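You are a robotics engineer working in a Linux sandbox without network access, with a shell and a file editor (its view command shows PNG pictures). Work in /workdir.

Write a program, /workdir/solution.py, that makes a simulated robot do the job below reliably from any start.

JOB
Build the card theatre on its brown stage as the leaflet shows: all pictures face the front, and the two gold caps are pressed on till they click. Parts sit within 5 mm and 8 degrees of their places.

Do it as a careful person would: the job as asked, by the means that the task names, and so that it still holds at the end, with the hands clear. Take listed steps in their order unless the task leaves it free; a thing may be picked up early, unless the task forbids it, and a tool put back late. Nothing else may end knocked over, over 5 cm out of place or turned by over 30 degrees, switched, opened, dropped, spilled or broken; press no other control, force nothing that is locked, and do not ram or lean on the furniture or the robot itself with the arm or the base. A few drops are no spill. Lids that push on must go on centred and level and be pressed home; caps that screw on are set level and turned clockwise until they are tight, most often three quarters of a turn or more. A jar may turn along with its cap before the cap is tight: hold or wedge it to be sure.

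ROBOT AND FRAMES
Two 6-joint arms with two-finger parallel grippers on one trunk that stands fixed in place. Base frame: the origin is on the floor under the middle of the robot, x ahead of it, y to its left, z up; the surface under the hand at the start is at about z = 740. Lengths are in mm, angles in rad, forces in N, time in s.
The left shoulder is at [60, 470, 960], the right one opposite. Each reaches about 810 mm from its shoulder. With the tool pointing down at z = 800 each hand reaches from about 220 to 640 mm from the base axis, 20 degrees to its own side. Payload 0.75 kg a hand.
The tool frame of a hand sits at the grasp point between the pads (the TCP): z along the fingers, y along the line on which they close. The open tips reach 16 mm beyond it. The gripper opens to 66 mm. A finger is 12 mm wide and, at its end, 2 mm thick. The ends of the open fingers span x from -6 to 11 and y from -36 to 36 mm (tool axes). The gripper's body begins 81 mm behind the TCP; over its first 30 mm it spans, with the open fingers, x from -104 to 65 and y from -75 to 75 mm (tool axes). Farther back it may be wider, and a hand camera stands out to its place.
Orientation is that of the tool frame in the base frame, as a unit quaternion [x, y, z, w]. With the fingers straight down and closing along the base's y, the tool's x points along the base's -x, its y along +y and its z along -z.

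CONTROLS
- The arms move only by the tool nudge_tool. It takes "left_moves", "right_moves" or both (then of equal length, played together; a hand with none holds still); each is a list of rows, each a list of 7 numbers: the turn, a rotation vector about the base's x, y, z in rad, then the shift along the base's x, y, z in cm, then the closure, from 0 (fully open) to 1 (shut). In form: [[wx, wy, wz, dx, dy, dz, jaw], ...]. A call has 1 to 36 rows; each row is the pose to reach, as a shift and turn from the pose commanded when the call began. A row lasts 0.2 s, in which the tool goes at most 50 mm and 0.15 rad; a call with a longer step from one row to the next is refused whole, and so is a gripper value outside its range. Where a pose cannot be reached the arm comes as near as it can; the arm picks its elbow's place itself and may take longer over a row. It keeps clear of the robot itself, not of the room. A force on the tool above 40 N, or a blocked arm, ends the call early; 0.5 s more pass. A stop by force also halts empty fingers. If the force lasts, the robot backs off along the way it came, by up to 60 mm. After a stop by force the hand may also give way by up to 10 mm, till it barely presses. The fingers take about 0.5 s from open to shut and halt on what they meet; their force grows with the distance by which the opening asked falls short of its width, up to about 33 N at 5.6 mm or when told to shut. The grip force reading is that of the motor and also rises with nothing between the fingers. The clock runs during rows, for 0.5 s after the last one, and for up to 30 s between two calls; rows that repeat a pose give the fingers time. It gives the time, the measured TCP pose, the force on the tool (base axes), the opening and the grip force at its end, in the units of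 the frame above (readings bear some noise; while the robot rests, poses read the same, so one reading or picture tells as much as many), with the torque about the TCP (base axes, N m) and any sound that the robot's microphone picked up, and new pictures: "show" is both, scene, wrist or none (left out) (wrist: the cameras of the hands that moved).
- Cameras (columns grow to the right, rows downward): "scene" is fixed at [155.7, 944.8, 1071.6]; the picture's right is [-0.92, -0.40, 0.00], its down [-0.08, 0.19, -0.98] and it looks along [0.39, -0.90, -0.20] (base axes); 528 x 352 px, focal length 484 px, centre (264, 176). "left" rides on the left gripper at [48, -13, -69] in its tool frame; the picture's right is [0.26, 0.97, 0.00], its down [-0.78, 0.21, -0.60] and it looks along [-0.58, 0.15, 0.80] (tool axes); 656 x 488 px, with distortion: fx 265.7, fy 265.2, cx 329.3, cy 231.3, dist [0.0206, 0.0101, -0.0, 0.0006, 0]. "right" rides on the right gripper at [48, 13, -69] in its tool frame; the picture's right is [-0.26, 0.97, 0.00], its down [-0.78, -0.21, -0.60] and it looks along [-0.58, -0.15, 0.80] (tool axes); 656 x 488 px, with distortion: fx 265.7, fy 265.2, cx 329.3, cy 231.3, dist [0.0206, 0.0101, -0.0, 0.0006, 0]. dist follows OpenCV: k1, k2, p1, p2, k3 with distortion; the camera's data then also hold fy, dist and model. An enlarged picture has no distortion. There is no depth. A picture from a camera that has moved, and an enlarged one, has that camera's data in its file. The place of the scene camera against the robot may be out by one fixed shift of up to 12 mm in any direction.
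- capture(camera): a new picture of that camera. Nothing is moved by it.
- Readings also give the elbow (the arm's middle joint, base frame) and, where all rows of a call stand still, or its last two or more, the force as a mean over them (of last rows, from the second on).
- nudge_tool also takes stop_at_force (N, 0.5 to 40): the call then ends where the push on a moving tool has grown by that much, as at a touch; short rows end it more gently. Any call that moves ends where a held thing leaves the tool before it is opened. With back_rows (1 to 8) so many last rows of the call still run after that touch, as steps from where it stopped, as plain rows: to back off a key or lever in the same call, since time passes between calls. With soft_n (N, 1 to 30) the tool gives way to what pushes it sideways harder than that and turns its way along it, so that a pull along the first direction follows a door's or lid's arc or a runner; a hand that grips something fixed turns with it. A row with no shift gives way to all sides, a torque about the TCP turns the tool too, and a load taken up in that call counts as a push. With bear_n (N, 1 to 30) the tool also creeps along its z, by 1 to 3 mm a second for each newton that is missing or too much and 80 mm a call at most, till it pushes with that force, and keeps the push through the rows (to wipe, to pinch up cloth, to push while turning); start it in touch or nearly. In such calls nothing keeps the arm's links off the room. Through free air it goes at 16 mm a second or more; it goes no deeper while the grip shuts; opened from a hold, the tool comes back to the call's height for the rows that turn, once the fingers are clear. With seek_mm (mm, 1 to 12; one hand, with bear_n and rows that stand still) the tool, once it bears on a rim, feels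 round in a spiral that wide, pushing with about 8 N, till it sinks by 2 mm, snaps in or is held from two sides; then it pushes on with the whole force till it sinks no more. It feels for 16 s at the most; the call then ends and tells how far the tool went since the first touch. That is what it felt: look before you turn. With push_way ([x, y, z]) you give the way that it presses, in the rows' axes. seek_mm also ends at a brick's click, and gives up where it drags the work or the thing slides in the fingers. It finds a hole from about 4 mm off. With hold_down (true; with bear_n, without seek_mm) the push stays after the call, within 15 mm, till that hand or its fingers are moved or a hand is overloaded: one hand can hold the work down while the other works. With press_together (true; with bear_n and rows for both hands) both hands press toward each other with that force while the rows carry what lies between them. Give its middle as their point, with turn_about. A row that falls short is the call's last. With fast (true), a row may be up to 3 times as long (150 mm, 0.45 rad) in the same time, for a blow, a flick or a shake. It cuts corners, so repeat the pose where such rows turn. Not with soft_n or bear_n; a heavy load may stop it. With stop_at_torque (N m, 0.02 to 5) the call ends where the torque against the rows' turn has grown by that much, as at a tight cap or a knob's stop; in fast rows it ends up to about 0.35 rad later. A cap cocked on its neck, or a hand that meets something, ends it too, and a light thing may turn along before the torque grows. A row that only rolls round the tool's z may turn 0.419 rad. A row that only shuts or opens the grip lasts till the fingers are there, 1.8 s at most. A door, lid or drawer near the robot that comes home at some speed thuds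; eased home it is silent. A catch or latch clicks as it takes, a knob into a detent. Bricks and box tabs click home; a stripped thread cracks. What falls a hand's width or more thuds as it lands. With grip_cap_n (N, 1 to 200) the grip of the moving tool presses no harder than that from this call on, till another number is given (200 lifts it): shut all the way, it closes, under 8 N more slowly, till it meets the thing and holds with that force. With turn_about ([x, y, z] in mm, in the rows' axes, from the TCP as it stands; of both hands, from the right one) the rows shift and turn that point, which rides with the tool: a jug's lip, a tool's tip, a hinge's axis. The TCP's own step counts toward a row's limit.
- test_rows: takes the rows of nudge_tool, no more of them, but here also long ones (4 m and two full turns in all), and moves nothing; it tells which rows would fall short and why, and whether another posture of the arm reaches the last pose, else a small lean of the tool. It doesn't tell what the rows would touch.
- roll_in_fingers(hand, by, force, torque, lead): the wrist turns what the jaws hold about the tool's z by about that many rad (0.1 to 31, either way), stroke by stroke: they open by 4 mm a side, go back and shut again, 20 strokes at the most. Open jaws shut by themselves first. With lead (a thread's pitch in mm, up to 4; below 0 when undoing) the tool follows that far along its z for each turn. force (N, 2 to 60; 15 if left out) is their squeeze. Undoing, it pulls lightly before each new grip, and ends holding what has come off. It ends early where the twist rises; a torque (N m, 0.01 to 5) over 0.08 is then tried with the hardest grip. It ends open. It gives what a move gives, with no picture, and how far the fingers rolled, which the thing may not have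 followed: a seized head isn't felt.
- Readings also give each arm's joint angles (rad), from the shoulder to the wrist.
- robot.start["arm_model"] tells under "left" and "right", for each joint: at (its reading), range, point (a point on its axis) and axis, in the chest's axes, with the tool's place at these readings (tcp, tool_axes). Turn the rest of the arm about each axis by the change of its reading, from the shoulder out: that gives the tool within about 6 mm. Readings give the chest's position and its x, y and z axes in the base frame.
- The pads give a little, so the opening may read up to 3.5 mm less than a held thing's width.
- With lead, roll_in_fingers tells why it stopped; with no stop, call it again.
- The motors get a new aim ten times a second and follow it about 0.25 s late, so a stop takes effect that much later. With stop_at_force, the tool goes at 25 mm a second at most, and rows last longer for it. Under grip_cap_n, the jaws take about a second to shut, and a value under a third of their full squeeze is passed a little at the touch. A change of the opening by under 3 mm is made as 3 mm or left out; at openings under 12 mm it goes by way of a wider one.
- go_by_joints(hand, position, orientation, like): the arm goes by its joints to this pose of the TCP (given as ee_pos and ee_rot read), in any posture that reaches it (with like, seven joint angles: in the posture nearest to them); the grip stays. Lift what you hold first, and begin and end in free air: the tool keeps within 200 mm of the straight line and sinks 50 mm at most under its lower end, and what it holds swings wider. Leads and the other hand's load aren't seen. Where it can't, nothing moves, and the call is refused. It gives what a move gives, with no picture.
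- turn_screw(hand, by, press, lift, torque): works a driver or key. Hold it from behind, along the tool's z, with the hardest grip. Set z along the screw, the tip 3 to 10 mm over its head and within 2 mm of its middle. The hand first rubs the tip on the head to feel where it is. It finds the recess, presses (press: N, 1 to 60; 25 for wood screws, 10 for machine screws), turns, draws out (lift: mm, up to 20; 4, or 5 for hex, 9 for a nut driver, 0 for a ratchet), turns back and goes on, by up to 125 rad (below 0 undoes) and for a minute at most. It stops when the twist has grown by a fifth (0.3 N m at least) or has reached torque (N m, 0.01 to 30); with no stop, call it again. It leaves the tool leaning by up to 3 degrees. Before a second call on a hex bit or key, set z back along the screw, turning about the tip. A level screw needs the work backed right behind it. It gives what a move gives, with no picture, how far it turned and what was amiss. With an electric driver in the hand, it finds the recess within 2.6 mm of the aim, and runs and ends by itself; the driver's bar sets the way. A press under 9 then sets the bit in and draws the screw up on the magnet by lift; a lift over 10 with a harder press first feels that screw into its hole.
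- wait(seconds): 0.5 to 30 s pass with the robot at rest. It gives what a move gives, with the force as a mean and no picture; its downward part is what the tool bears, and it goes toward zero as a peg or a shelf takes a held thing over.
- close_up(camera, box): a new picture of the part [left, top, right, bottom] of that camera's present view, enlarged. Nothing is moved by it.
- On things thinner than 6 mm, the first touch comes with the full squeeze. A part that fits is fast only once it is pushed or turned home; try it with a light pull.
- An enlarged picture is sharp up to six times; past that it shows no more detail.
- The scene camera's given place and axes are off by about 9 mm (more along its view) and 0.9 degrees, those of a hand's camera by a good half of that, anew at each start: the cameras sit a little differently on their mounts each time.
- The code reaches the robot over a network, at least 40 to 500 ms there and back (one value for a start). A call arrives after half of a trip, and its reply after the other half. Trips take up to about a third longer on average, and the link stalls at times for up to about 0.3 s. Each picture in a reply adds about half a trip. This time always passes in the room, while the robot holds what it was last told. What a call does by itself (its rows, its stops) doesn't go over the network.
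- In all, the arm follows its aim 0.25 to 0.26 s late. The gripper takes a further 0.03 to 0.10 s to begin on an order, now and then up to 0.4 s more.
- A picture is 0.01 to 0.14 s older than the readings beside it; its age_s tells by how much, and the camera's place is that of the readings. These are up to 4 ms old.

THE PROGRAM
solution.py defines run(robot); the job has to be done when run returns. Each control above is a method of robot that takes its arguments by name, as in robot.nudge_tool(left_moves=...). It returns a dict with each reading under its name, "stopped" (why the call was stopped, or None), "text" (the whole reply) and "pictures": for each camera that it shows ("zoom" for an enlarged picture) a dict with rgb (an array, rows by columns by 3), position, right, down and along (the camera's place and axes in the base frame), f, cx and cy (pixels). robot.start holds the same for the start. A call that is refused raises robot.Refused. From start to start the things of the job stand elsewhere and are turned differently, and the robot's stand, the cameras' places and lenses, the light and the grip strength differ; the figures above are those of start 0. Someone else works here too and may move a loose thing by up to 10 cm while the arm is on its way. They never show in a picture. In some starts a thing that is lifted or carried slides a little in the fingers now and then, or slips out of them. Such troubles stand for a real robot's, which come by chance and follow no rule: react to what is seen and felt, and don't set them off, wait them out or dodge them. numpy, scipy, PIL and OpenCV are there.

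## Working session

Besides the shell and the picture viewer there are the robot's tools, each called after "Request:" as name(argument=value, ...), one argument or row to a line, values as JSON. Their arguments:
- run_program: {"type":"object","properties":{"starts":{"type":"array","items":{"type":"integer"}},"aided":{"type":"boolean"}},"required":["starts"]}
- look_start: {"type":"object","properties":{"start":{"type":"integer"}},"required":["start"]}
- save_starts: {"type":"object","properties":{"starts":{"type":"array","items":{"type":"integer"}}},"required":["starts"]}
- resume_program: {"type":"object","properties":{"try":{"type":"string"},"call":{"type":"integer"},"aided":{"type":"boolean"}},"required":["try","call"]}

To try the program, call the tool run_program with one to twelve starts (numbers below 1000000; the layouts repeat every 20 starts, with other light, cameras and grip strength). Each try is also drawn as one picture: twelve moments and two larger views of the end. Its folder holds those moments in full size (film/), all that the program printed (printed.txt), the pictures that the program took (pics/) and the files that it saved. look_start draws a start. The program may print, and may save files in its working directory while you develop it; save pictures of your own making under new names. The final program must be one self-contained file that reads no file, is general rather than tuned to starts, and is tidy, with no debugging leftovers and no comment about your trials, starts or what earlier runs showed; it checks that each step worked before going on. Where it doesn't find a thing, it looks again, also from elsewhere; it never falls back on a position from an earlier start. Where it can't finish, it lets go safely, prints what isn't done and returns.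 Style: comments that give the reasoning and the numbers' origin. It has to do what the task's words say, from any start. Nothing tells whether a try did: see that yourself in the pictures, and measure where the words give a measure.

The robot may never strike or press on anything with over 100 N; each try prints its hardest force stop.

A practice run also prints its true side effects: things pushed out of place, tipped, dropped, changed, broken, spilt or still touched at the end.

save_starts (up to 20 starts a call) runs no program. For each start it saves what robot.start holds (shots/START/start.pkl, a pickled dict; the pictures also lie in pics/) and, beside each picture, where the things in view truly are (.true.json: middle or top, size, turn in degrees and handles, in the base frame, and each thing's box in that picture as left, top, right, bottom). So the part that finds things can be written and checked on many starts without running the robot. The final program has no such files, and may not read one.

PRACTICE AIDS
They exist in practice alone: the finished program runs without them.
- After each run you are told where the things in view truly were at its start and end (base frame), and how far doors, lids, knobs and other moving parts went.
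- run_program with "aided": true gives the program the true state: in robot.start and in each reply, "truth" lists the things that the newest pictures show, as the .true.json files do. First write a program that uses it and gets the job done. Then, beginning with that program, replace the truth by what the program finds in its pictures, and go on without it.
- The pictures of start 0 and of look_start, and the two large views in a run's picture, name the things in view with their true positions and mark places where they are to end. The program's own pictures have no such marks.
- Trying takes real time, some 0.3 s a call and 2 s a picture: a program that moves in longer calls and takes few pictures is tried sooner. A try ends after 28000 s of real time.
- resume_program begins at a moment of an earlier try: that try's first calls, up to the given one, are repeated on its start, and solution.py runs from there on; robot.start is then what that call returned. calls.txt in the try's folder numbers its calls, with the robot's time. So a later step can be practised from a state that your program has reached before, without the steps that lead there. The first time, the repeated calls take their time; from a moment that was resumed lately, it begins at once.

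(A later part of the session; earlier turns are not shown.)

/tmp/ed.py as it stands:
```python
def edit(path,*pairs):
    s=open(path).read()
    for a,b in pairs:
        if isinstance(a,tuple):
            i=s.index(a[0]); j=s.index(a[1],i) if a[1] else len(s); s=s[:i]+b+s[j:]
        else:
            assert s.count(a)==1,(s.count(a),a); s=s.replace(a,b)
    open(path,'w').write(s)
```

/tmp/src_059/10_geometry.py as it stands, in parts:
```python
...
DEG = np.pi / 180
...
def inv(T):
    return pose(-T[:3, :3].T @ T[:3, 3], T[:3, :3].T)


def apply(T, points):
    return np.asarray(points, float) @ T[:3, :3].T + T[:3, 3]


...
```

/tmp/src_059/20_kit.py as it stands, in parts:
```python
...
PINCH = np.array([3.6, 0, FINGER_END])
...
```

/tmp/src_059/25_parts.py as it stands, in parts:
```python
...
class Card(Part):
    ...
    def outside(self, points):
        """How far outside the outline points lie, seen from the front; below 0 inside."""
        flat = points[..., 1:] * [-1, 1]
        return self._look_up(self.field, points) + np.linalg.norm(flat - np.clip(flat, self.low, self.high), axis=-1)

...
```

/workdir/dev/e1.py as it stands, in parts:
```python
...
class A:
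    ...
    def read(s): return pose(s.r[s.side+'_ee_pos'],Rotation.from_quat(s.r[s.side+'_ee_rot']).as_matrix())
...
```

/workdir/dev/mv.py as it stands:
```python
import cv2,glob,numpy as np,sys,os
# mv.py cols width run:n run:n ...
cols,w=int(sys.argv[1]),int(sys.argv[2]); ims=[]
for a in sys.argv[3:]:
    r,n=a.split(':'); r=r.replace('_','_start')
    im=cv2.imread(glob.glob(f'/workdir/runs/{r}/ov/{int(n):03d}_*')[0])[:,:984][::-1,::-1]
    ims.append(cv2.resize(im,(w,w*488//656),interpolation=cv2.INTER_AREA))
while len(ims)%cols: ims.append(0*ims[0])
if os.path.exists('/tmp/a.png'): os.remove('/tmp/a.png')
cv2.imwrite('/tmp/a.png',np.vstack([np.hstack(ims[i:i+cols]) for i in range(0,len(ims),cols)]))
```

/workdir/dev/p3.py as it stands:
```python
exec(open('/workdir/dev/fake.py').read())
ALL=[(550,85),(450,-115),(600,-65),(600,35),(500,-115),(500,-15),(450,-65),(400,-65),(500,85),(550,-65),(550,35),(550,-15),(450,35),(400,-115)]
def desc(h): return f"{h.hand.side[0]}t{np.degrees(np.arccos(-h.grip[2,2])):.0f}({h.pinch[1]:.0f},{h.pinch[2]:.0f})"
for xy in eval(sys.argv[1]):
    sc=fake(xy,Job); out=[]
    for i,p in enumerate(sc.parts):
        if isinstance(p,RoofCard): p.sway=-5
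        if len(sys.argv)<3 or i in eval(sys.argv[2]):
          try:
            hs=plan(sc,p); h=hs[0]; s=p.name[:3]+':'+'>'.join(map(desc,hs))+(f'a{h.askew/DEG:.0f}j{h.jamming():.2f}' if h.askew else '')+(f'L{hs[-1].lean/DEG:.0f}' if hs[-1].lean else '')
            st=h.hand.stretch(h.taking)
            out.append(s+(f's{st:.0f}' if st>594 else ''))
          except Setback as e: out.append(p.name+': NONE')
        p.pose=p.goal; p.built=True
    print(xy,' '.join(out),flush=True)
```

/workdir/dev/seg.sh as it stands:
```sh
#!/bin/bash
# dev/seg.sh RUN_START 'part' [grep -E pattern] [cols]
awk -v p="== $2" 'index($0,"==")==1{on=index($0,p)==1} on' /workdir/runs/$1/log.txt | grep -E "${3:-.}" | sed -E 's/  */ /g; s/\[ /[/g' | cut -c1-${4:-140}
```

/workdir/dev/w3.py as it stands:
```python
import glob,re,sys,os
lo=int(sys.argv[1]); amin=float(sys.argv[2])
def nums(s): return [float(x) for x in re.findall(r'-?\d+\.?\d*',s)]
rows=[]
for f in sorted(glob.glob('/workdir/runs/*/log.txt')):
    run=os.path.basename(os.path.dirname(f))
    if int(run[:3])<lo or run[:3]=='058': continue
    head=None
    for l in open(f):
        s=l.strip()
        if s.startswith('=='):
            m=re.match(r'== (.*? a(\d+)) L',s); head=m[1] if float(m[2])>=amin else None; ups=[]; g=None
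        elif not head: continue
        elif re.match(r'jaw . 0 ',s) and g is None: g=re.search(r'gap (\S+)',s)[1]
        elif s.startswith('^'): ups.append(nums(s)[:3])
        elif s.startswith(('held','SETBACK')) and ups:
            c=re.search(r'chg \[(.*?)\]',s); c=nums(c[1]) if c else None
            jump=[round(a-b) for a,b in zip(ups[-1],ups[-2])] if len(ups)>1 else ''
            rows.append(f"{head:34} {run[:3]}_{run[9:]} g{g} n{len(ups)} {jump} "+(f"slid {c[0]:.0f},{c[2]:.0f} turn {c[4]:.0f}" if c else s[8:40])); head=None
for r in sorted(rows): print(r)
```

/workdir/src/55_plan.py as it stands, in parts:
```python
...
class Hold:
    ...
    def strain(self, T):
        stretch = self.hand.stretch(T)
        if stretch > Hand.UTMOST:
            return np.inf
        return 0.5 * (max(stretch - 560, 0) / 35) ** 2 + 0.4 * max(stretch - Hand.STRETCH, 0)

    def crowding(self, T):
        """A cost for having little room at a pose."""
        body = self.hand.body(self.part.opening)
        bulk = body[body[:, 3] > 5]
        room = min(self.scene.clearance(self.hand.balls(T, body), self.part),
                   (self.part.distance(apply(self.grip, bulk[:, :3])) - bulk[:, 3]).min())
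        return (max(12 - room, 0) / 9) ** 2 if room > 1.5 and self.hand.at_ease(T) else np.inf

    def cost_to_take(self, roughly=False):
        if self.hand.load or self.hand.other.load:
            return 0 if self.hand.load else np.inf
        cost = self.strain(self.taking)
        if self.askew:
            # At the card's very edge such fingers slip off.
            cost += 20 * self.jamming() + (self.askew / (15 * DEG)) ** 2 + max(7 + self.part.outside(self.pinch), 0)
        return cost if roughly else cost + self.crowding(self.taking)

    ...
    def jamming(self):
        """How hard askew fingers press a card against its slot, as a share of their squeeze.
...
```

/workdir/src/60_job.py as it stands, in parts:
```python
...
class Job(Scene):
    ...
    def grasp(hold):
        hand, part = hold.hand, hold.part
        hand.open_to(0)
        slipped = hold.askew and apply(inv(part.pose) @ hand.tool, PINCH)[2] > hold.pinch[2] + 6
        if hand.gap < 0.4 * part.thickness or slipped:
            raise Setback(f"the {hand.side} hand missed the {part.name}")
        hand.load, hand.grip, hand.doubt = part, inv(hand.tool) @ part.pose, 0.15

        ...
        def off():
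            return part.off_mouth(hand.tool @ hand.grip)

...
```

```bash
cd /workdir && python3 dev/w3.py 63 0; for r in runs/063_*; do grep -HE 'SETB|Error|!!' $r/log.txt | cut -c1-150; done
```

```text
arch r t16 (-45,122) a28           063_82 g7.0 n9 [4, -6, 13] there is no view of the arch c13
arch r t16 (-45,122) a28           063_83 g7.1 n4 [5, -10, 10] slid 1,-0 turn -0
arch r t16 (-45,122) a29           063_72 g7.0 n3 [4, -8, 6] slid 1,-1 turn -2
arch r t32 (-55,122) a25           063_72 g7.0 n5 [5, -9, 11] slid 2,-2 turn 0
arch r t32 (-55,122) a26           063_62 g8.4 n6 [6, -13, 11] there is no view of the arch c11
arch r t48 (-87,120) a22           063_72 g6.3 n4 [9, -11, 19] slid 1,-1 turn 0
backdrop l t16 (45,122) a27        063_83 g6.2 n5 [4, 10, 12] slid -0,1 turn -0
backdrop l t16 (45,122) a31        063_82 g7.8 n2 [9, 5, 12] slid 1,-0 turn 0
backdrop l t32 (55,122) a25        063_62 g6.3 n3 [7, 6, 11] slid 4,-2 turn 0
backdrop l t32 (55,122) a26        063_72 g7.8 n5 [4, 5, 10] there is no view of the backdrop
runs/063_start62/log.txt:SETBACK the backdrop isn't in its place c82 check < run < <module> < _run_code < _run_module_as_main
runs/063_start62/log.txt:SETBACK there is no view of the arch c110 viewpoint < watch < carry < run < <module> < _run_code < _run_module_as_main
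runs/063_start72/log.txt:SETBACK there is no view of the backdrop c45 viewpoint < watch < carry < run < <module> < _run_code < _run_module_as_main
runs/063_start72/log.txt:SETBACK the arch isn't in its place c197 check < run < <module> < _run_code < _run_module_as_main
runs/063_start82/log.txt:SETBACK the backdrop isn't in its place c96 check < run < <module> < _run_code < _run_module_as_main
runs/063_start82/log.txt:SETBACK there is no view of the arch c130 viewpoint < watch < carry < run < <module> < _run_code < _run_module_as_main
runs/063_start83/log.txt:SETBACK the backdrop isn't in its place c85 check < run < <module> < _run_code < _run_module_as_main
runs/063_start83/log.txt:SETBACK the arch isn't in its place c154 check < run < <module> < _run_code < _run_module_as_main
```

```bash
cd /workdir && python3 - <<'EOF'
exec(open('/workdir/dev/ed.py').read())
edit('src/55_plan.py',
(("        cost = self.strain(self.taking)\n","        return cost if roughly else cost + self.crowding(self.taking)"),
"""        cost = self.strain(self.taking) + (self.askew / (20 * DEG)) ** 2
        if self.askew > self.UNFORCED:
            # Near the card's edge such fingers slip off.
            cost += 10 * self.jamming() + max(11 + self.part.outside(self.pinch), 0) ** 2 / 2
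"""))
EOF
dev/build.sh && python3 dev/p3.py '[(600,35),(603,33),(597,37),(600,-65),(550,85),(550,35),(550,-15),(550,-65)]' 'range(11,17)'
```

```text
2129 solution.py
(600, 35) bac:lt56(86,118)a24j0.07L15 arc:rt56(-80,115)a22j0.09 rig:rt56(-3,23) lef:lt40(6,21) pur:lt40(32,30)L22 cre:rt32(-27,28)>lt56(20,25)L2
(603, 33) bac:lt64(90,125)a26j0.04L15 arc:rt56(-80,115)a23j0.09 rig:rt56(-3,23) lef:lt40(6,21) pur:lt40(40,30)L22 cre:rt32(-34,28)>lt56(26,29)L3s595
(597, 37) bac:lt64(90,125)a24j0.04L14 arc:rt56(-80,115)a21j0.09 rig:rt56(-3,23) lef:lt40(6,21) pur:lt48(30,30)L19s595 cre:rt24(-23,27)>lt56(20,25)L1s595
(600, -65) bac:lt48(54,124)>rt56(-80,122)a24j0.11L14 arc:rt40(-15,123)a24j0.15 rig:rt40(1,21) lef:lt56(36,23) pur:lt32(49,29)>rt56(-52,25)L11s595 cre:rt40(-45,26)L3
(550, 85) bac:lt56(56,120)a6j0.30L3 arc:rt56(-27,122)a4j0.33 rig:rt56(-3,23) lef:lt24(-3,21) pur:lt56(15,29) cre:rt56(-36,29)L7
(550, 35) bac:lt56(38,122)L9 arc:rt48(-22,119) rig:rt40(-6,21) lef:lt32(-10,21) pur:lt56(26,29) cre:rt56(-26,29)
(550, -15) bac:lt64(63,125)L10 arc:rt40(-7,123)a5j0.15 rig:rt40(1,21) lef:lt40(6,21) pur:lt56(36,29)L6 cre:rt48(-18,27)
(550, -65) bac:lt64(86,123)L13 arc:rt32(9,121)a6j0.15 rig:rt24(3,21) lef:lt56(-0,21) pur:lt40(14,26)>rt56(-20,25) cre:rt40(-14,26)
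```

```bash
cd /workdir && python3 - <<'EOF'
exec(open('/workdir/dev/ed.py').read())
edit('src/55_plan.py',
("""            # Near the card's edge such fingers slip off.
            cost += 10 * self.jamming() + max(11 + self.part.outside(self.pinch), 0) ** 2 / 2
""","""            # The flatter such fingers lie, the more the slot turns the card in them; near its edge they slip off.
            cost += 10 * self.jamming() + 4 * abs(self.grip[1, 2]) + max(11 + self.part.outside(self.pinch), 0) ** 2 / 2
"""))
edit('src/60_job.py',
("""        slipped = hold.askew and apply(inv(part.pose) @ hand.tool, PINCH)[2] > hold.pinch[2] + 6
        if hand.gap < 0.4 * part.thickness or slipped:
""","""        pinch = apply(inv(part.pose) @ hand.tool, PINCH)
        at_brink = isinstance(part, Card) and np.linalg.norm(pinch - hold.pinch) > 4.5 and part.outside(pinch) > -4
        if hand.gap < 0.4 * part.thickness or at_brink:
"""))
EOF
dev/build.sh && python3 dev/p3.py '[(600,35),(603,33),(597,37),(600,-65)]' 'range(11,13)'; for s in 63 82; do grep -E 'SETB|!!' runs/059_start$s/log.txt | cut -c1-190; done
```

```text
2130 solution.py
(600, 35) bac:lt56(86,118)a24j0.07L15 arc:rt40(-54,123)a24j0.12L3
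(603, 33) bac:lt64(90,125)a26j0.04L15 arc:rt48(-54,124)a24j0.11
(597, 37) bac:lt48(88,122)a23j0.05L15 arc:rt40(-54,123)a24j0.12L3
(600, -65) bac:lt24(32,124)>rt56(-80,122)a31j0.10L14 arc:rt16(-54,124)a26j0.09L3
    !! c118 133.1 None ['heard: snap']
    !! c150 176.4 None ['heard: snap']
SETBACK the left hand missed the left reeds c391 grasp < take < fetch < build < persist < run < run < <module> < _run_code < _run_module_as
SETBACK something is in the left hand's way c575 settle_at < reach_down < take < fetch < build < persist < run < run < <module> < _run_code
SETBACK the cream bunting stands farther aside than it seemed c797 take < fetch < build < persist < run < run < <module> < _run_code < _run_module_as_main
SETBACK the right cap doesn't click c74 press_on < build < persist < run < run < <module> < _run_code < _run_module_as_main
    !! c130 135.2 None ['heard: snap']
    !! c162 174.4 stopped in row 7 (right hand): the force on the tool passed its limit at 40 N (the readings are from after the stop); the commanded pose is now the measured one []
SETBACK the left cap doesn't click c173 press_on < build < persist < run < run < <module> < _run_code < _run_module_as_main
    !! c206 225.7 None ['heard: snap']
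SETBACK the cream bunting has shifted in the fingers c899 review < carry < build < persist < run < run < <module> < _run_code < _run_module_as_main
```

```bash
cd /workdir && dev/seg.sh 059_start82 'right cap' . 150 | head -30;  dev/seg.sh 059_start82 'left cap' . 150 | head -22; dev/seg.sh 059_start63 'cream' . 150 | head -6; grep -n "rack cream" runs/059_start63/log.txt
```

```text
== right cap r t16 (0,5) a0 L0 c39 t37 real79
 loc r OK f266 n1 654 0.85 [0.3 0.1 -0.5 0.1 -0. -0. ] 
 cap #19 65 0.86 [-124.9 -72.4 -0. ] [0.1 -0.2 -0.2]
 jaw r 36.0 [0.4 0.1 0. -0. -0. 0. ] c44 t41 gap 35.9 F [-5.6, -5.3, 1.5]
 steer r True 0 [-1. -0.4 -0.6 -0.1 -0.2 0.1] s493 c45 t42 gap 35.9 F [1.3, 1.3, 2.0]
 steer r False 4 [0.2 0.5 -0.9 0.2 0.2 -0. ] s498 c50 t47 gap 35.9 F [-0.4, -0.6, -4.6]
 jaw r 0 [1.7 1.4 1.6 0.4 -0.4 0.1] c51 t48 gap 16.4 F [2.3, 3.3, 0.8]
 loc r OK f266 n1 290 0.88 [-0.7 0.5 0.4 0.1 -0.1 0. ] 
 stage [(80, 0.96), (239, 0.98)] [0.59, 0.05, 0.02]
 cap #20 4 0.12 [-59.5 -32.9 22.7] [0.4 0.8 -0. ]
 steer r True 3 [-1.2 -1.9 3.6 -1.2 -1.9 3.6] [0.3 -0.5 0.5 -0.2 -0.1 -0.1] s567 c59 t58 gap 16.4 F [0.8, 0.9, 1.9]
 steer r True 3 [-0.7 -1. -4.5 -0.7 -1. -4.5] [-0.6 -0.9 -0.5 -0.3 0.2 -0.2] s569 c63 t62 gap 16.4 F [-3.8, -3.2, -1.4]
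 steer r True 1 [-64.3 -39. -6.4 -64.3 -39. -6.4] [0.5 -1.3 -1.1 -0.3 -0.1 0.1] s495 c68 t72 gap 16.4 F [-6.3, -5.9, 1.3]
 steer r False 4 [-66.6 -39. -17.9 -66.6 -39. -17.9] [-1.6 -1.3 -0.6 -0.3 0.5 -0.1] s497 c73 t76 gap 16.4 F [3.0, 1.8, -3.9]
 jaw r 36.0 [0.9 0.6 0.4 0.1 -0.4 -0.1] c74 t77 gap 36.4 F [7.6, 6.5, -3.8]
SETBACK the right cap doesn't click c74 press_on < build < persist < run < run < <module> < _run_code < _run_module_as_main
 jaw l 66.0 [0.1 -0.1 0.1 -0. -0. -0. ] c77 t80 gap 66.0 F [-3.0, 2.9, -1.5]
 jaw r 36.4 [-0. -0.1 0.1 -0. 0. -0. ] c81 t83 gap 36.4 F [-2.6, -3.0, 0.7]
 loc r OK f266 n1 820 0.87 [0.6 -0.5 -0.4 0.1 0.1 -0. ] 
 cap #21 40 1.00 [-142. 88. 0.] [2.2 4. -0. ]
 cap #22 33 0.87 [-134. -72. 0.] [1.5 -0.3 -0. ]
== right cap r t16 (0,5) a0 L0 c85 t87 real139
 loc r OK f266 n1 621 0.79 [0.2 -0.1 -0.2 0.1 0. -0.1] 
 cap #23 66 0.87 [-132.5 -72.3 -0. ] [0.1 -0.2 -0.2]
 jaw r 36.0 [0.5 0.1 0.1 0.1 -0.1 -0. ] c90 t92 gap 35.9 F [-4.8, -4.8, 1.6]
 steer r True 0 [1.2 0.1 0.6 -0.2 0. 0.1] s490 c91 t93 gap 35.9 F [1.7, 1.9, 1.5]
 steer r True 3 [0.2 -0.7 0.4 -0.2 0. -0.1] s492 c95 t98 gap 35.9 F [-6.1, -5.8, 2.0]
 jaw r 0 [-0.5 1.3 0.2 -0. -0.2 -0.1] c96 t98 gap 16.4 F [-4.9, -5.0, 2.7]
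 loc r OK f266 n1 245 0.79 [-1.3 0.5 0.1 0. -0.1 0.2] 
 stage [(98, 0.98), (165, 0.77)] [1.21, 0.33, -0.04]
== left cap r t32 (1,6) a0 L0 c138 t143 real213
 loc r OK f266 n13 432 0.64 [0.1 0.2 0.5 0.1 -0.1 0. ] #28
 cap #29 56 0.68 [-139.9 92. -0. ] [0.1 0.1 -0.1]
 jaw r 36.0 [0.5 0.3 0.1 0.1 -0.1 -0.1] c144 t152 gap 35.9 F [-6.3, -12.1, 2.1]
 steer r True 0 [-0.3 0.2 1.5 0.2 -0.2 -0.1] s561 c145 t153 gap 35.9 F [0.1, 1.6, 2.4]
 steer r True 1 [-0.3 0.3 0. -0.1 -0. -0.2] s566 c147 t155 gap 35.9 F [-2.8, -2.8, 1.8]
 jaw r 0 [0.7 -0.2 -0.1 0. -0.1 0.1] c148 t156 gap 16.6 F [-0.1, 1.9, 1.8]
 loc r OK f266 n1 209 0.76 [-1.5 0.6 0.4 -0. -0. 0.2] 
 stage [(48, 0.23), (27, 0.13)] [0.43, -1.24, 3.39]
 cap #30 22 0.67 [-60.7 35.9 23.4] [1.1 -0. -0.3]
 steer r True 2 [-1.9 -1.2 1.8 -1.9 -1.2 1.8] [-0.6 0.2 -1.2 0.2 -0. 0.1] s561 c155 t165 gap 16.6 F [6.3, 7.3, -3.2]
 steer r True 2 [0. 0.6 -4.3 0. 0.6 -4.3] [0.1 0.6 -0.3 -0. 0.2 -0.2] s567 c159 t169 gap 16.6 F [7.2, 9.9, -4.7]
 !! c162 174.4 stopped in row 7 (right hand): the force on the tool passed its limit at 40 N (the readings are from after the stop); the commanded pos
 steer r True 3 [-78.5 58.7 -4.5 -78.5 58.7 -4.5] [0.2 1.5 0.8 0.5 -0.3 0. ] s562 c168 t184 gap 16.4 F [7.9, 12.2, -3.2]
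 steer r True 3 [-78.7 56.4 -17.8 -78.7 56.4 -17.8] [0.1 -0.5 -0.4 -0.2 0. -0.2] s567 c172 t188 gap 16.4 F [3.6, 6.6, -3.3]
 jaw r 36.0 [-0.2 -0.1 0.2 0. 0. 0. ] c173 t189 gap 36.4 F [5.7, 9.3, -2.7]
SETBACK the left cap doesn't click c173 press_on < build < persist < run < run < <module> < _run_code < _run_module_as_main
 jaw l 66.0 [0.1 -0. 0.2 0. 0. -0. ] c176 t191 gap 66.0 F [-1.6, -0.3, -2.1]
 jaw r 36.4 [0.2 -0.2 0.1 -0. -0. -0. ] c180 t195 gap 36.4 F [-3.2, -5.0, -0.4]
 loc r OK f266 n1 1016 0.94 [0.3 -0.6 -0.3 -0. -0. 0. ] 
 cap #31 38 0.97 [-148. 86. 0.] [3. 3.1 -0. ]
== left cap r t32 (1,6) a0 L0 c184 t199 real288
== cream bunting r t24 (-23,27) a0 L22 > l t56 (20,25) a0 L3 c793 t1164 real1570
 loc r OK f266 n13 389 0.70 [-0.1 0.3 0.8 0. 0. -0.1] #132
 stand cream bunting #133 234 0.81 [-1.4 -18.3 0.5 0.1 8.5 -0.1]
SETBACK the cream bunting stands farther aside than it seemed c797 take < fetch < build < persist < run < run < <module> < _run_code < _run_module_as_
 jaw l 15.4 [-0.1 0. 0.1 -0. 0. 0. ] c800 t1174 gap 15.4 F [6.9, -2.9, 0.8]
 jaw r 65.9 [0.2 0. 0.2 0. -0.1 -0.1] c804 t1178 gap 65.9 F [0.5, 0.8, -0.6]
34:      rack cream bunting FOUND 0.00 218 0.90 [  55.  -253.3    3.5] [-0.1 -6.1  0. ]
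```

```bash
cd /workdir && python3 dev/mv.py 2 700 059_82:20 059_82:30 059_82:28 059_82:24; grep -c "doesn't click" runs/0{48,53,59}_*/log.txt | grep -v ':0'; sed -n '/def fit_cap/,/^    def [a-z_]*(/p' src/50_scene.py | head -30; grep -h "^   cap" runs/0{53,59}_*/log.txt | awk '$NF!="" {print}' | grep -E ' 2[0-9]\.[0-9]? ?\] ' | awk '{printf "%s/%s ",$3,$4}'
```

```text
runs/048_start47/log.txt:1
runs/053_start54/log.txt:1
runs/059_start82/log.txt:2
    def fit_cap(self, T, views, mm=(4, 4, 0.2)):
        firmness = firmness_about(T, T, mm, (0.2, 0.2, 0.01))
        sights = [(view, view.place, self.parts[0].edges(apply(inv(T), view.place[:3, 3]))) for view in views]
        return Fit(sights, T, firmness, (6, 3, 2))
27/0.82 31/0.97 15/0.41 31/0.86 27/0.93 31/0.97 24/0.89 27/1.00 34/0.92 20/0.54 35/1.00 21/0.91 25/0.89 28/0.97 30/0.97 32/0.89 22/0.79 27/1.00 29/0.91 30/0.88 34/0.85 25/0.83 26/0.76 30/0.81 29/0.97 16/0.39 17/0.40 16/0.38 14/0.35 34/0.87 32/0.89 27/0.90 35/0.95 27/0.71 27/0.82 31/0.79 30/0.88 4/0.12 31/0.97 30/0.97 22/0.67 29/0.83 36/0.84 32/0.94 
```

View /tmp/a.png

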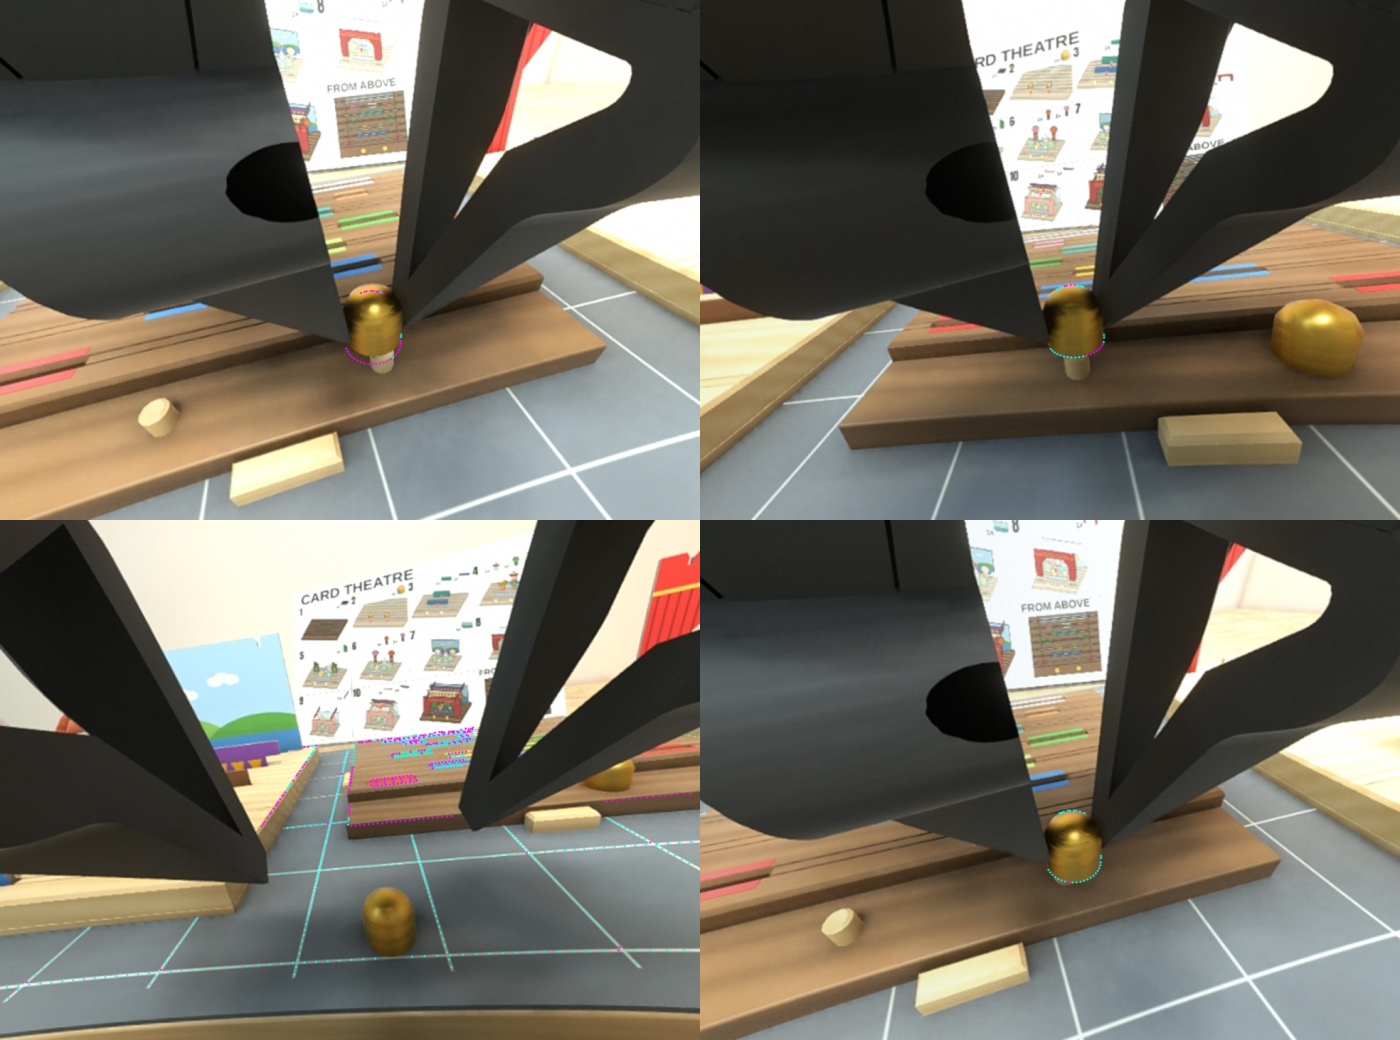

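```bash
cd /workdir && cat src/50_scene.py
```

```text
# ----------------------------------------------------------------------------------------------
# The scene: where everything is, what is in the way, and how to look at it
# ----------------------------------------------------------------------------------------------

class Scene:
    # Space to keep out of, as blocks: the leaflet behind the board and whatever stands beside it.
    AROUND = [(215, 600, -260, 260, 290), (-400, 600, 440, 900, 75), (-400, 600, -900, -440, 75)]
    # The deck that carries the arms, in the base frame.
    DECK = (-400, 190, -700, 700, 835)
    # A card leans by up to 3 degrees in its slot.
    SLOT_LEANS = np.linspace(-2.5, 2.5, 5) * DEG

    def __init__(self, robot):
        self.robot, self.parts, self.rng = robot, leaflet(), np.random.default_rng(0)
        self.calibration = Calibration()
        self.hands = [Hand(robot, side, self.calibration) for side in ("left", "right")]
        self.hands[0].other, self.hands[1].other = self.hands[::-1]
        self.stage, self.surveyed, self.retrying = np.eye(4), False, False

    def whim(self):
        """0 at first, then a random number up to 1, so that a new attempt doesn't repeat the one that failed."""
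        return self.rng.random() * self.retrying

    def whereabouts(self, but=None):
        """The parts that have been found, with their present poses."""
        held = {hand.load: hand.tool @ hand.grip for hand in self.hands if hand.load}
        return [(part, held.get(part, part.pose)) for part in self.parts if part.pose is not None and part is not but]

    # ---- room to move

    def clearance(self, balls, but=None):
        def to_blocks(points, blocks):
            b = np.array(blocks, float)[:, None]
            beyond = np.maximum(np.maximum(b[..., 0:4:2] - points[:, :2], points[:, :2] - b[..., 1:4:2]), 0)
            return np.sqrt((beyond ** 2).sum(2) + np.maximum(points[:, 2] - b[..., 4], 0) ** 2).min(0)

        unseen = [] if self.surveyed else [(*rack[:4], WALL_HEIGHT + 5) for rack in RACKS]
        points = balls[:, :3]
        room = np.minimum(to_blocks(points, BLOCKS + self.AROUND + unseen), points[:, 2])
        room = np.minimum(room, to_blocks(apply(self.calibration.kit_pose(), points), [self.DECK]))
        least = (room - balls[:, 3]).min()
        for part, T in self.whereabouts(but):
            least = min(least, (part.distance(apply(inv(T), points)) - balls[:, 3]).min())
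        return least

    def room(self, hand, T, other):
        """The least distance from a hand and its load, at the pose T, to anything else."""
        balls = hand.balls(T, hand.laden_body())
        return min(self.clearance(balls, hand.load), gap_between(balls, other) - 15) if hand.at_ease(T) else -99

    def clear_above(self, hand, T, room):
        """The lowest pose above T that has this much room."""
        other = hand.other.balls()
        for up in range(0, 240, 4):
            above = hand.drawn_in(shifted(T, up * EZ))
            if self.room(hand, above, other) >= room:
                return above
        raise Setback(f"the {hand.side} hand has no room")

    def free_lean(self, part):
        """How far a card can lean over its slot before it lies on those in front of it, when they have given way."""
        least = np.pi / 2
        for card in self.parts:
            if part.slotted and card.slotted and card.built and card.goal[0, 3] < part.goal[0, 3] - 10:
                points = apply(inv(part.above_goal(0)) @ card.goal @ pose(rotation=rot_y(self.SLOT_LEANS[0])), card.points)
                x, _, z = points[part.outside(points) < 0].T
                least = np.arctan2(-x - card.thickness - 1.5, z).min(initial=least)
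        return least

    def travel(self, hand, goal):
        """Go to a pose. Where there is no way, first the other hand and then this one stands aside."""
        for first in (None, hand.other, hand):
            if first:
                self.stand_aside(first)
            rows = self.route(hand, goal)
            if rows:
                return hand.move(rows)
        raise Setback(f"the {hand.side} hand has no free way")

    def stand_aside(self, hand):
        aside = pose((350, 380 * hand.sign, 1080), rot_z(-hand.sign * 45 * DEG) @ FINGERS_DOWN)
        hand.move(self.route(hand, inv(self.calibration.kit_pose()) @ aside))

    def make_way(self, hand, T):
        """Get the other hand away from a pose and from the space above it."""
        if any(gap_between(hand.balls(shifted(T, shift), hand.laden_body()), hand.other.balls()) < 40
               for shift in ((0, 0, 0), (-35, 0, 50), (-15, 0, 110))):
            self.stand_aside(hand.other)

    def route(self, hand, goal, margin=16):
        """Poses along the shortest of some detours, upward and toward the robot, that has room all along."""
        start, room = hand.tool, functools.partial(self.room, hand, other=hand.other.balls())
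        ends, best = [(start[:3, 3], room(start)), (goal[:3, 3], room(goal))], (-0.5, [], [])
        top = max(start[2, 3], goal[2, 3])
        detours = [(up, back) for up in (0, 20, 45, 75, 110, 150) for back in (0, 40, 100, 180)]
        for detour in [None] + sorted(detours, key=lambda d: d[0] + 0.6 * d[1]):
            corners = [start, goal]
            if detour:
                corners[1:1] = [shifted(T, (top + detour[0] - T[2, 3]) * EZ) for T in corners]
                middle = moved(corners[1], step_between(corners[1], corners[2]) / 2)
                corners.insert(2, shifted(middle, -detour[1] * EX))
            path = [hand.drawn_in(T) for A, B in zip(corners, corners[1:]) for T in line_to(A, B, 9, 0.04)]
            rooms, spare = [], 0
            for T in path:
                rooms.append(room(T))
                # Near the ends there can be no more room than the ends have.
                need = min([margin] + [r - 1.5 + 0.15 * np.linalg.norm(T[:3, 3] - p) for p, r in ends])
                spare = min(spare, (rooms[-1] - need) / (abs(need) + 4))
                if spare <= best[0]:
                    break
            if spare > best[0]:
                best = spare, path, rooms
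            if spare == 0:
                break
        _, path, rooms = best
        # The arm cuts corners by about one row's length, so rows are short where room is scarce.
        rows, i = [], -1
        while i < len(path) - 1:
            i = min(i + int(np.clip(min(rooms[max(i - 1, 0):i + 6]) / 11, 1, 3)), len(path) - 1)
            rows.append(path[i])
        return rows

    # ---- looking

    def hidden(self, hand, eye, points, but=None, other=None):
        """Which points this hand's camera can't see from the eye."""
        hidden = behind_blocks(eye, points) | behind_balls(eye, points, hand.other.balls() if other is None else other)
        for part, T in self.whereabouts(but):
            hidden |= part.hides(apply(inv(T), eye), apply(inv(T), points))
        return hidden

    def picture(self, hand, points=None):
        """A new picture, enlarged to these points if given."""
        if points is None:
            view = hand.view = View(self.robot.capture(camera=hand.side)["pictures"][hand.side])
        else:
            at, size = hand.view.project(apply(inv(hand.tool @ hand.mount), points)), hand.view.size
            half = size * np.clip(((np.ptp(at, axis=0) + 40) / size).max(), 0.25, 0.8) / 2
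            middle = np.clip((at.min(0) + at.max(0)) / 2, half, size - half)
            box = np.r_[middle - half, middle + half].astype(int).tolist()
            view = View(self.robot.close_up(camera=hand.side, box=box)["pictures"]["zoom"])
        view.mask_fingers(hand.mount, hand.gap)
        view.place, view.hand = hand.tool @ hand.mount, hand
        return view

    def look(self, hand, points=None):
        hand.rest_a_moment()
        view = self.picture(hand, points)
        self.locate(hand, view)
        return view

    def kit_sights(self, hand, view, T):
        """The kit's edges that a view can show, if the kit is at about this pose in the camera's frame."""
        edges = copy.copy(KIT_EDGES)
        edges.point = np.where(ON_STAGE[:, None], apply(self.stage, edges.point), edges.point)
        edges = edges.pick(view.shows(view.project(apply(T, edges.point)), -60))
        return [(view, np.eye(4), edges.pick(~self.hidden(hand, inv(T)[:3, 3], edges.point)))]

    def fit_kit(self, hand, view, T):
        """Fit the kit with no help from the readings. Its many parallel lines trap a fit, so that is shaken loose."""
        spread, fits = np.array([5, 5, 8, 0.02, 0.02, 0.02]), []
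        for shake in [0] + [1] * 15:
            start = T @ moved(np.eye(4), shake * spread * self.rng.standard_normal(6))
            fits.append(Fit(self.kit_sights(hand, view, start), start, np.diag(0.1 / spread ** 2), (12, 6, 3, 1.5)))
            T = max(fits, key=Fit.worth).pose
        return max(fits, key=Fit.worth)

    def locate(self, hand, view, start=None):
        """Find the camera's pose from the kit's edges, and learn from it. Returns whether that worked."""
        c = self.calibration
        guess = inv(hand.true_pose(c.state) @ hand.mount)
        H = np.array([step_between(guess, inv(hand.true_pose(c.state + 1e-5 * e) @ hand.mount)) / 1e-5
                      for e in np.eye(len(c.state))]).T
        rest = H[:, hand.own][:, 6:] * c.REST
        expected = H @ c.covariance @ H.T + rest @ rest.T
        firmness = np.linalg.inv(expected)
        start = inv(view.place) if start is None else start
        sights = self.kit_sights(hand, view, start)
        fit = Fit(sights, guess, firmness, (6, 3, 1.5), start)
        for _ in range(12):
            if fit.share > 0.7 or fit.expected < 60:
                break
            start = moved(guess, np.linalg.cholesky(expected) @ self.rng.standard_normal(6))
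            other = Fit(sights, guess, firmness, (12, 6, 3, 1.5), start)
            fit = other if other.found * other.share > 1.25 * fit.found * fit.share else fit
        step = step_between(guess, fit.pose)
        if fit.share < 0.55 or fit.found < 60 or step @ firmness @ step > 100:
            return False
        gain = c.covariance @ H.T @ firmness
        c.state = c.state + gain @ step
        c.covariance = c.covariance - gain @ (expected - np.linalg.inv(fit.firmness)) @ gain.T
        view.place, model = inv(fit.pose), hand.true_pose(c.state)
        hand.rest, hand.rest_at = step_between(model, view.place @ inv(hand.mount)), model[:3, 3]
        return True

    def track_stage(self, view):
        """Between its cleats the stage can shift by a millimetre and turn by 3 degrees, more than a slot forgives."""
        seen = ~self.hidden(view.hand, view.place[:3, 3], KIT_EDGES.point)
        board = Fit([(view, view.place, KIT_EDGES.pick(seen & ~ON_STAGE))], np.eye(4),
                    firmness_about(np.eye(4), view.place, (1, 1, 1), (0.3, 0.3, 0.3)), (6, 3, 1.5))
        sights = [(view, inv(board.pose) @ view.place, KIT_EDGES.pick(seen & ON_STAGE))]
        firmness = firmness_about(self.stage, self.stage, (0.3, 0.3, 0.001), (0.001, 0.001, 0.2))
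        stage = Fit(sights, self.stage, firmness, (3, 1.5))
        for turn in np.arange(-4, 4.1, 0.8) * DEG if stage.share < 0.75 else ():
            other = Fit(sights, turn_about(np.mean(CLEATS[2][:2]) * EX, turn * EZ), firmness / 9, (6, 3, 1.5))
            stage = other if other.share > stage.share + 0.1 else stage
        if board.found > 120 and board.share > 0.5 and stage.found > 100 and stage.share > 0.5:
            self.stage = stage.pose
            for part in self.parts:
                part.goal = self.stage @ part.on_stage

    def sights(self, part, T, views):
        """The part's edges that each view can show, if it is at about this pose."""
        sights = []
        for view in views:
            eye = view.place[:3, 3]
            edges = part.edges(apply(inv(T), eye))
            sights.append((view, view.place, edges.pick(~self.hidden(view.hand, eye, apply(T, edges.point), part))))
        return sights

    @staticmethod
    def facing(hand, target, azimuth, elevation, distance):
        """The tool pose whose camera has a target in the free part of its picture, just beside the fingers' ends."""
        sight = rot_z(azimuth) @ rot_y(elevation) @ EX
        R = rot_z(azimuth) @ rot_y(elevation + 17 * DEG - 90 * DEG) @ FINGERS_DOWN
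        return pose(target - distance * sight - R @ hand.mount[:3, 3], R)

    def free_for(self, hand, T, others):
        """Whether a hand can look from a pose. A wrist that bends upward would have to flip on the way there."""
        balls, q = hand.balls(T, hand.body(OPENING)), hand.joints_for(T)
        return (hand.at_ease(T) and abs(q[3]) < 1.3 + 0.4 * (q[4] > 0.7) and q[4] > 0.3
                and hand.stretch(T) < hand.STRETCH - 10 and self.clearance(balls) > 18
                and all(gap_between(balls, other) > 40 for other in others))

    def viewpoint(self, hand, part, T, others):
        """From where this hand sees most of a part at the pose T, while the other one is at others[0]."""
        front = np.arctan2(T[1, 0], T[0, 0]) if isinstance(part, Card) else 0
        best = (0, None)
        for azimuth in -hand.sign * np.arange(0, 76, 12.5) * DEG:
            for elevation in np.array([22, 32, 42, 50, 58]) * DEG:
                for distance in (170, 210, 260, 320, 390):
                    tool = self.facing(hand, apply(T, part.middle), azimuth, elevation, distance)
                    if distance < 2.3 * part.radius or not self.free_for(hand, tool, others):
                        continue
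                    eye = apply(tool, hand.mount[:3, 3])
                    seen = 1 - self.hidden(hand, eye, apply(T, part.points), part, others[0]).mean()
                    # From about 35 degrees aside, a card's shift and its lean both show.
                    slant = np.cos(1.6 * (abs(azimuth - front) - 33 * DEG)) * np.cos(elevation - 30 * DEG)
                    if isinstance(part, Card):
                        seen *= np.clip(-2.5 * unit(apply(inv(T), eye) - part.middle)[0], 0, 1) ** 2
                    worth = seen * slant / (distance + 150) * (1 + self.whim())
                    best = max(best, (worth, tool), key=lambda b: b[0])
                    break
        if best[1] is None:
            raise Setback(f"there is no view of the {part.name}")
        return best[1]

    # ---- finding things

    def find_kit(self):
        """Look over the table from high up with both hands, and calibrate their cameras on the way."""
        for hand in self.hands:
            hand.set_aim()
        for ahead, turn in ((15, 30), (28, 15), (5, 45), (20, 0)):
            for hand in sorted(self.hands, key=lambda h: h.sign * h.pose[1, 3]):
                T = pose((310, 190 * hand.sign, 1070), rot_z(-hand.sign * turn * DEG) @ rot_y(-ahead * DEG) @ FINGERS_DOWN)
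                hand.follow(line_to(hand.pose, T, 35, 0.12))
            if all([self.first_look(hand) for hand in self.hands]):
                return
        raise Setback("the theatre's board isn't to be seen")

    def first_look(self, hand):
        hand.rest_a_moment()
        picture = self.robot.capture(camera=hand.side)["pictures"][hand.side]
        mount, share = find_mount(picture, hand.gap, hand.mount)
        if share < 0.75:
            return False
        hand.mount, c = mount, self.calibration
        view = hand.view = View(picture)
        view.mask_fingers(mount, hand.gap)
        view.place = hand.tool @ mount
        first, to_camera = not c.state.any(), inv(hand.pose @ mount)
        rough = [inv(view.place)]
        if first:
            places = np.array([to_camera @ pose((x, y, MAT_HEIGHT), rot_z(a * DEG)) for x in range(330, 720, 15)
                               for y in range(-270, 271, 15) for a in (-20, -10, 0, 10, 20)])
            score = likeness(view, colour_features(cv2.GaussianBlur(view.rgb, (0, 0), 4)), places)
            rough = places[np.argsort(-score)[:12:4]]
        for kit in rough:
            fit = self.fit_kit(hand, view, match_colours(view, kit, self.rng))
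            if first:
                seen = inv(to_camera) @ fit.pose
                c.kit = pose((*seen[:2, 3], MAT_HEIGHT), rot_z(np.arctan2(seen[1, 0], seen[0, 0])))
            if fit.share > 0.68 and fit.found > 300 and self.locate(hand, view, fit.pose):
                return True
        return False

    def find_cards(self):
        """Look at each rack's front and rear rows, from more sides while cards are missing."""
        for ahead, azimuth, elevation in ((-75, 15, 50), (45, 20, 42), (-75, -15, 55), (45, -15, 50), (-60, 35, 45),
                                          (-60, 0, 62), (40, 0, 55)):
            for hand, rack in zip(self.hands, RACKS):
                target = np.array([ahead, np.mean(rack[2:4]), 40])
                stands = [self.facing(hand, target, hand.sign * azimuth * DEG, elevation * DEG, far) for far in (280, 230)]
                stands = [T for T in stands if self.free_for(hand, T, [hand.other.balls()])]
                missing = [p for p in self.parts if isinstance(p, Card) and p.pose is None]
                if missing and stands:
                    self.travel(hand, stands[0])
                    view = self.look(hand)
                    # The low roof cards are half hidden by the others. Of two twins, a rack holds that of its side.
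                    for card in sorted(missing, key=lambda p: (isinstance(p, RoofCard), -hand.sign * p.goal[1, 3])):
                        self.search_rack(card, rack, view)
        self.surveyed = True

    def search_rack(self, card, rack, view):
        floor = RACK_TOP - SLOT_DEPTH
        taken = [(T[0, 3], T[1, 3], part.foot) for part, T in self.whereabouts()]
        spots = [(x, y, floor) for x in RACK_ROWS for y in np.arange(rack[2] + card.foot, rack[3] - card.foot, 1.5)
                 if not any(abs(x - a) < 20 and abs(y - b) < card.foot + foot for a, b, foot in taken)]
        if spots:
            places = np.array([pose(spot, rot_y(lean)) for spot in spots for lean in self.SLOT_LEANS])
            score = evidence(view, card.front.pick(card.front.point[:, 2] > SLOT_DEPTH + 2), places, 1.6)
            fit = self.best_fit(card, self.likeliest(card, places, score), [view], self.in_slot)
            if score.max() > 0.06 and fit.share > 0.45 and fit.found > 20:
                fit = self.fit_standing(card, fit.pose, [self.picture(view.hand, apply(fit.pose, card.points))])
                if fit.share > 0.65 and fit.found > 60:
                    card.pose = fit.pose

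    @staticmethod
    def in_slot(T, mm=0.3):
        return firmness_about(T, T @ pose(6 * EZ), (mm, 2, mm), (0.3, 1.5, 0.3))

    @staticmethod
    def likeliest(part, poses, score):
        """A few of many poses that score high and lie apart; waves, flags and notches repeat, so one won't do."""
        some, score = [], score.copy()
        corners = np.array([(0, part.radius, 0, 1), (0, -part.radius, 2 * part.middle[2], 1)]).T
        while len(some) < 4 and score.max() > -1:
            some.append(poses[score.argmax()])
            score[np.linalg.norm((poses - some[-1]) @ corners, axis=1).max(1) < 6] = -1
        return some

    def best_fit(self, part, starts, views, firmness):
        return max((Fit(self.sights(part, T, views), T, firmness(T), (4, 2, 1.5)) for T in starts), key=Fit.worth)

    def fit_near(self, part, T, poses, views, firmness, blur=1.4):
        """Fit a part that is at T or at one of many poses round it."""
        _, _, edges = self.sights(part, T, views[:1])[0]
        poses = np.array(poses)
        score = evidence(views[0], edges, poses, blur) if len(edges.point) else np.zeros(len(poses))
        return self.best_fit(part, [T] + self.likeliest(part, poses, score), views, firmness)

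    def fit_standing(self, card, T, views):
        """Fit a card in its slot. Failing that, look along the slot, and allow for a camera that is some mm out."""
        poses = [T @ turn_about(6 * EZ, lean * EY) for lean in self.SLOT_LEANS + np.arctan2(T[2, 0], T[2, 2])]
        fit = self.best_fit(card, poses, views, self.in_slot)
        for shifts in (np.outer(np.arange(-60, 61, 1.5), EY), np.mgrid[-4:5:2, -6:7:2, -4:5:2].reshape(3, -1).T):
            if fit.share < 0.8 and not card.built:
                others = [shifted(P, shift) for P in poses for shift in shifts]
                other = self.fit_near(card, T, others, views, lambda P: self.in_slot(P, 1.5))
                fit = other if other.worth() > 1.2 * fit.worth() else fit
        return fit

    def fit_built(self, part, views):
        """Fit a part at or not quite down in its place; failing that, one that has also tipped over there."""
        T, fits = part.above_goal(-part.entry), []
        sways = np.arange(-9, 10, 1.5) - part.sway if isinstance(part, RoofCard) else [0]
        mm = (2.5, 1, 2) if isinstance(part, Bunting) else (0.4, 2, 2)
        tipped = min(part.entry / part.ends[0, 1] / 2, 15 * DEG) * np.linspace(-1, 1, 21 if part.slotted else 9)
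        for leans, rolls in ((np.arange(-4.5, 5, 1.5), [0]), (np.arange(-36 if part.slotted else -9, 10, 1.5), tipped)):
            turns = np.array([turn_about(part.seat, (roll, lean * DEG, 0)) for lean in leans for roll in rolls])
            poses = np.array([shifted(T, (x, 0, z)) for x in sways for z in np.arange(0, part.entry + 1, 2)])
            fits.append(self.fit_near(part, T, (poses[:, None] @ turns).reshape(-1, 4, 4), views,
                                      lambda T: firmness_about(T, T @ pose(part.seat), mm, (1.5, 1.5, 0.4))))
            if fits[-1].share > 0.7:
                break
        return max(fits, key=Fit.worth)

    def fit_held(self, hand, views):
        """Fit the part in a hand. It lies in the plane between the fingers, but may have slid and turned there."""
        part, pinch = hand.load, hand.tool @ pose(PINCH)
        T = hand.tool @ part.between_fingers(hand.grip)
        lever = np.linalg.norm(apply(T, part.points) - pinch[:3, 3], axis=1).max()
        fits = []
        for mm, degrees, pitch in ((6, 12, 2), (21, 36, 3.5)):
            shifts, turns = np.arange(-mm, mm + 1, pitch), np.linspace(-1, 1, 2 * int(degrees * DEG * lever / pitch) + 3)
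            poses = (pinch @ np.array([pose((x, 0, z)) for x in shifts for z in shifts])[:, None]
                     @ np.array([pose(rotation=rot_y(a * degrees * DEG)) for a in turns]) @ inv(pinch) @ T)
            fits.append(self.fit_near(part, T, poses.reshape(-1, 4, 4), views,
                                      lambda T: firmness_about(T, pinch, (3, 0.35, 3), (0.5, 3, 0.5)), 0.7 * pitch))
            if fits[-1].share > 0.75:
                break
        return max(fits, key=Fit.worth)

    def find_cap(self, cap):
        """Look over the board's front, from more places while no loose cap shows, and pick the nearest one."""
        cap.pose = None
        hands = sorted(self.hands, key=lambda hand: hand.stretch(cap.goal))
        for target in ((-110, 0.7 * cap.goal[1, 3], 0), (-110, 110, 0), (-110, -110, 0), (20, 0, 0)):
            for hand in hands:
                stands = [self.facing(hand, np.array(target), -hand.sign * azimuth * DEG, 60 * DEG, far)
                          for azimuth in (15, 40) for far in (240, 300)]
                stands = [T for T in stands if self.free_for(hand, T, [hand.other.balls()])]
                if stands:
                    self.travel(hand, stands[0])
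                    found = self.search_caps(self.look(hand))
                    if found:
                        cap.pose = min(found, key=lambda T: np.linalg.norm(T[:3, 3] - cap.goal[:3, 3]))
                        return

    def search_caps(self, view):
        """Poses of the loose caps that a view shows: gold spots that have a cap's outline."""
        x, y = np.meshgrid(np.arange(-260, 200, 2.0), np.arange(-260, 260, 2.0))
        ground = np.where(np.abs(x) < BOARD_DEPTH / 2, 0, -BOARD_THICKNESS)
        for x0, x1, y0, y1, top in BLOCKS:
            ground = np.where((x > x0) & (x < x1) & (y > y0) & (y < y1), top, ground)
        points = np.stack([x, y, ground + Cap.middle[2]], -1)
        at = view.pixels(points)
        r, g, b = np.moveaxis(view.sample(at), -1, 0)
        gold = np.clip((g - b) / (g + 20) - 0.3, 0, 0.3) * (r > g) * view.shows(at)
        score = ndimage.gaussian_filter(gold, 2.2) - ndimage.gaussian_filter(gold, 7)
        peaks = np.argwhere((score == ndimage.maximum_filter(score, 9)) & (score > 0.04))
        found = []
        for i, j in sorted(peaks, key=lambda p: -score[tuple(p)])[:10]:
            if not any(part.hides(apply(inv(T), view.place[:3, 3]), apply(inv(T), points[i, j][None]))[0]
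                       for part, T in self.whereabouts() if isinstance(part, Card) or part.built):
                fit = self.fit_cap(pose(points[i, j] - Cap.middle), [view])
                if fit.share > 0.65 and fit.found > 10:
                    found.append(fit.pose)
        return found

    def fit_cap(self, T, views, mm=(4, 4, 0.2)):
        firmness = firmness_about(T, T, mm, (0.2, 0.2, 0.01))
        sights = [(view, view.place, self.parts[0].edges(apply(inv(T), view.place[:3, 3]))) for view in views]
        return Fit(sights, T, firmness, (6, 3, 2))
```

```bash
cd /workdir && grep -E "stage \[|^==|SETB|snap" runs/059_start82/log.txt | head -22 | cut -c1-100
```

```text
== right cap r t16 (0,5) a0 L0 c39 t37 real79
      stage [(80, 0.96), (239, 0.98)] [0.59, 0.05, 0.02]
SETBACK the right cap doesn't click c74 press_on < build < persist < run < run < <module> < _run_cod
== right cap r t16 (0,5) a0 L0 c85 t87 real139
      stage [(98, 0.98), (165, 0.77)] [1.21, 0.33, -0.04]
      stage [(92, 0.98), (197, 0.87)] [1.25, 0.39, -0.11]
    !! c130 135.2 None ['heard: snap']
== left cap r t32 (1,6) a0 L0 c138 t143 real213
      stage [(48, 0.23), (27, 0.13)] [0.43, -1.24, 3.39]
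SETBACK the left cap doesn't click c173 press_on < build < persist < run < run < <module> < _run_cod
== left cap r t32 (1,6) a0 L0 c184 t199 real288
      stage [(54, 0.82), (201, 0.93)] [0.45, 0.5, -0.13]
    !! c206 225.7 None ['heard: snap']
      stage [(270, 0.92), (718, 0.9)] [1.23, 0.97, -0.24]
== blue waves l t24 (6,20) a0 L40 > r t56 (-37,22) a0 L0 c218 t236 real338
      stage [(419, 0.83), (497, 0.84)] [1.24, 1.24, -0.11]
      stage [(179, 0.75), (635, 0.95)] [1.05, 1.2, -0.15]
== teal waves r t24 (-32,25) a0 L21 c275 t323 real453
      stage [(198, 0.81), (667, 0.89)] [0.99, 1.15, -0.2]
== boat r t40 (1,55) a0 L24 c313 t378 real521
      stage [(222, 0.78), (489, 0.9)] [0.85, 1.11, -0.2]
== frog r t48 (-3,38) a0 L3 c358 t447 real596
```

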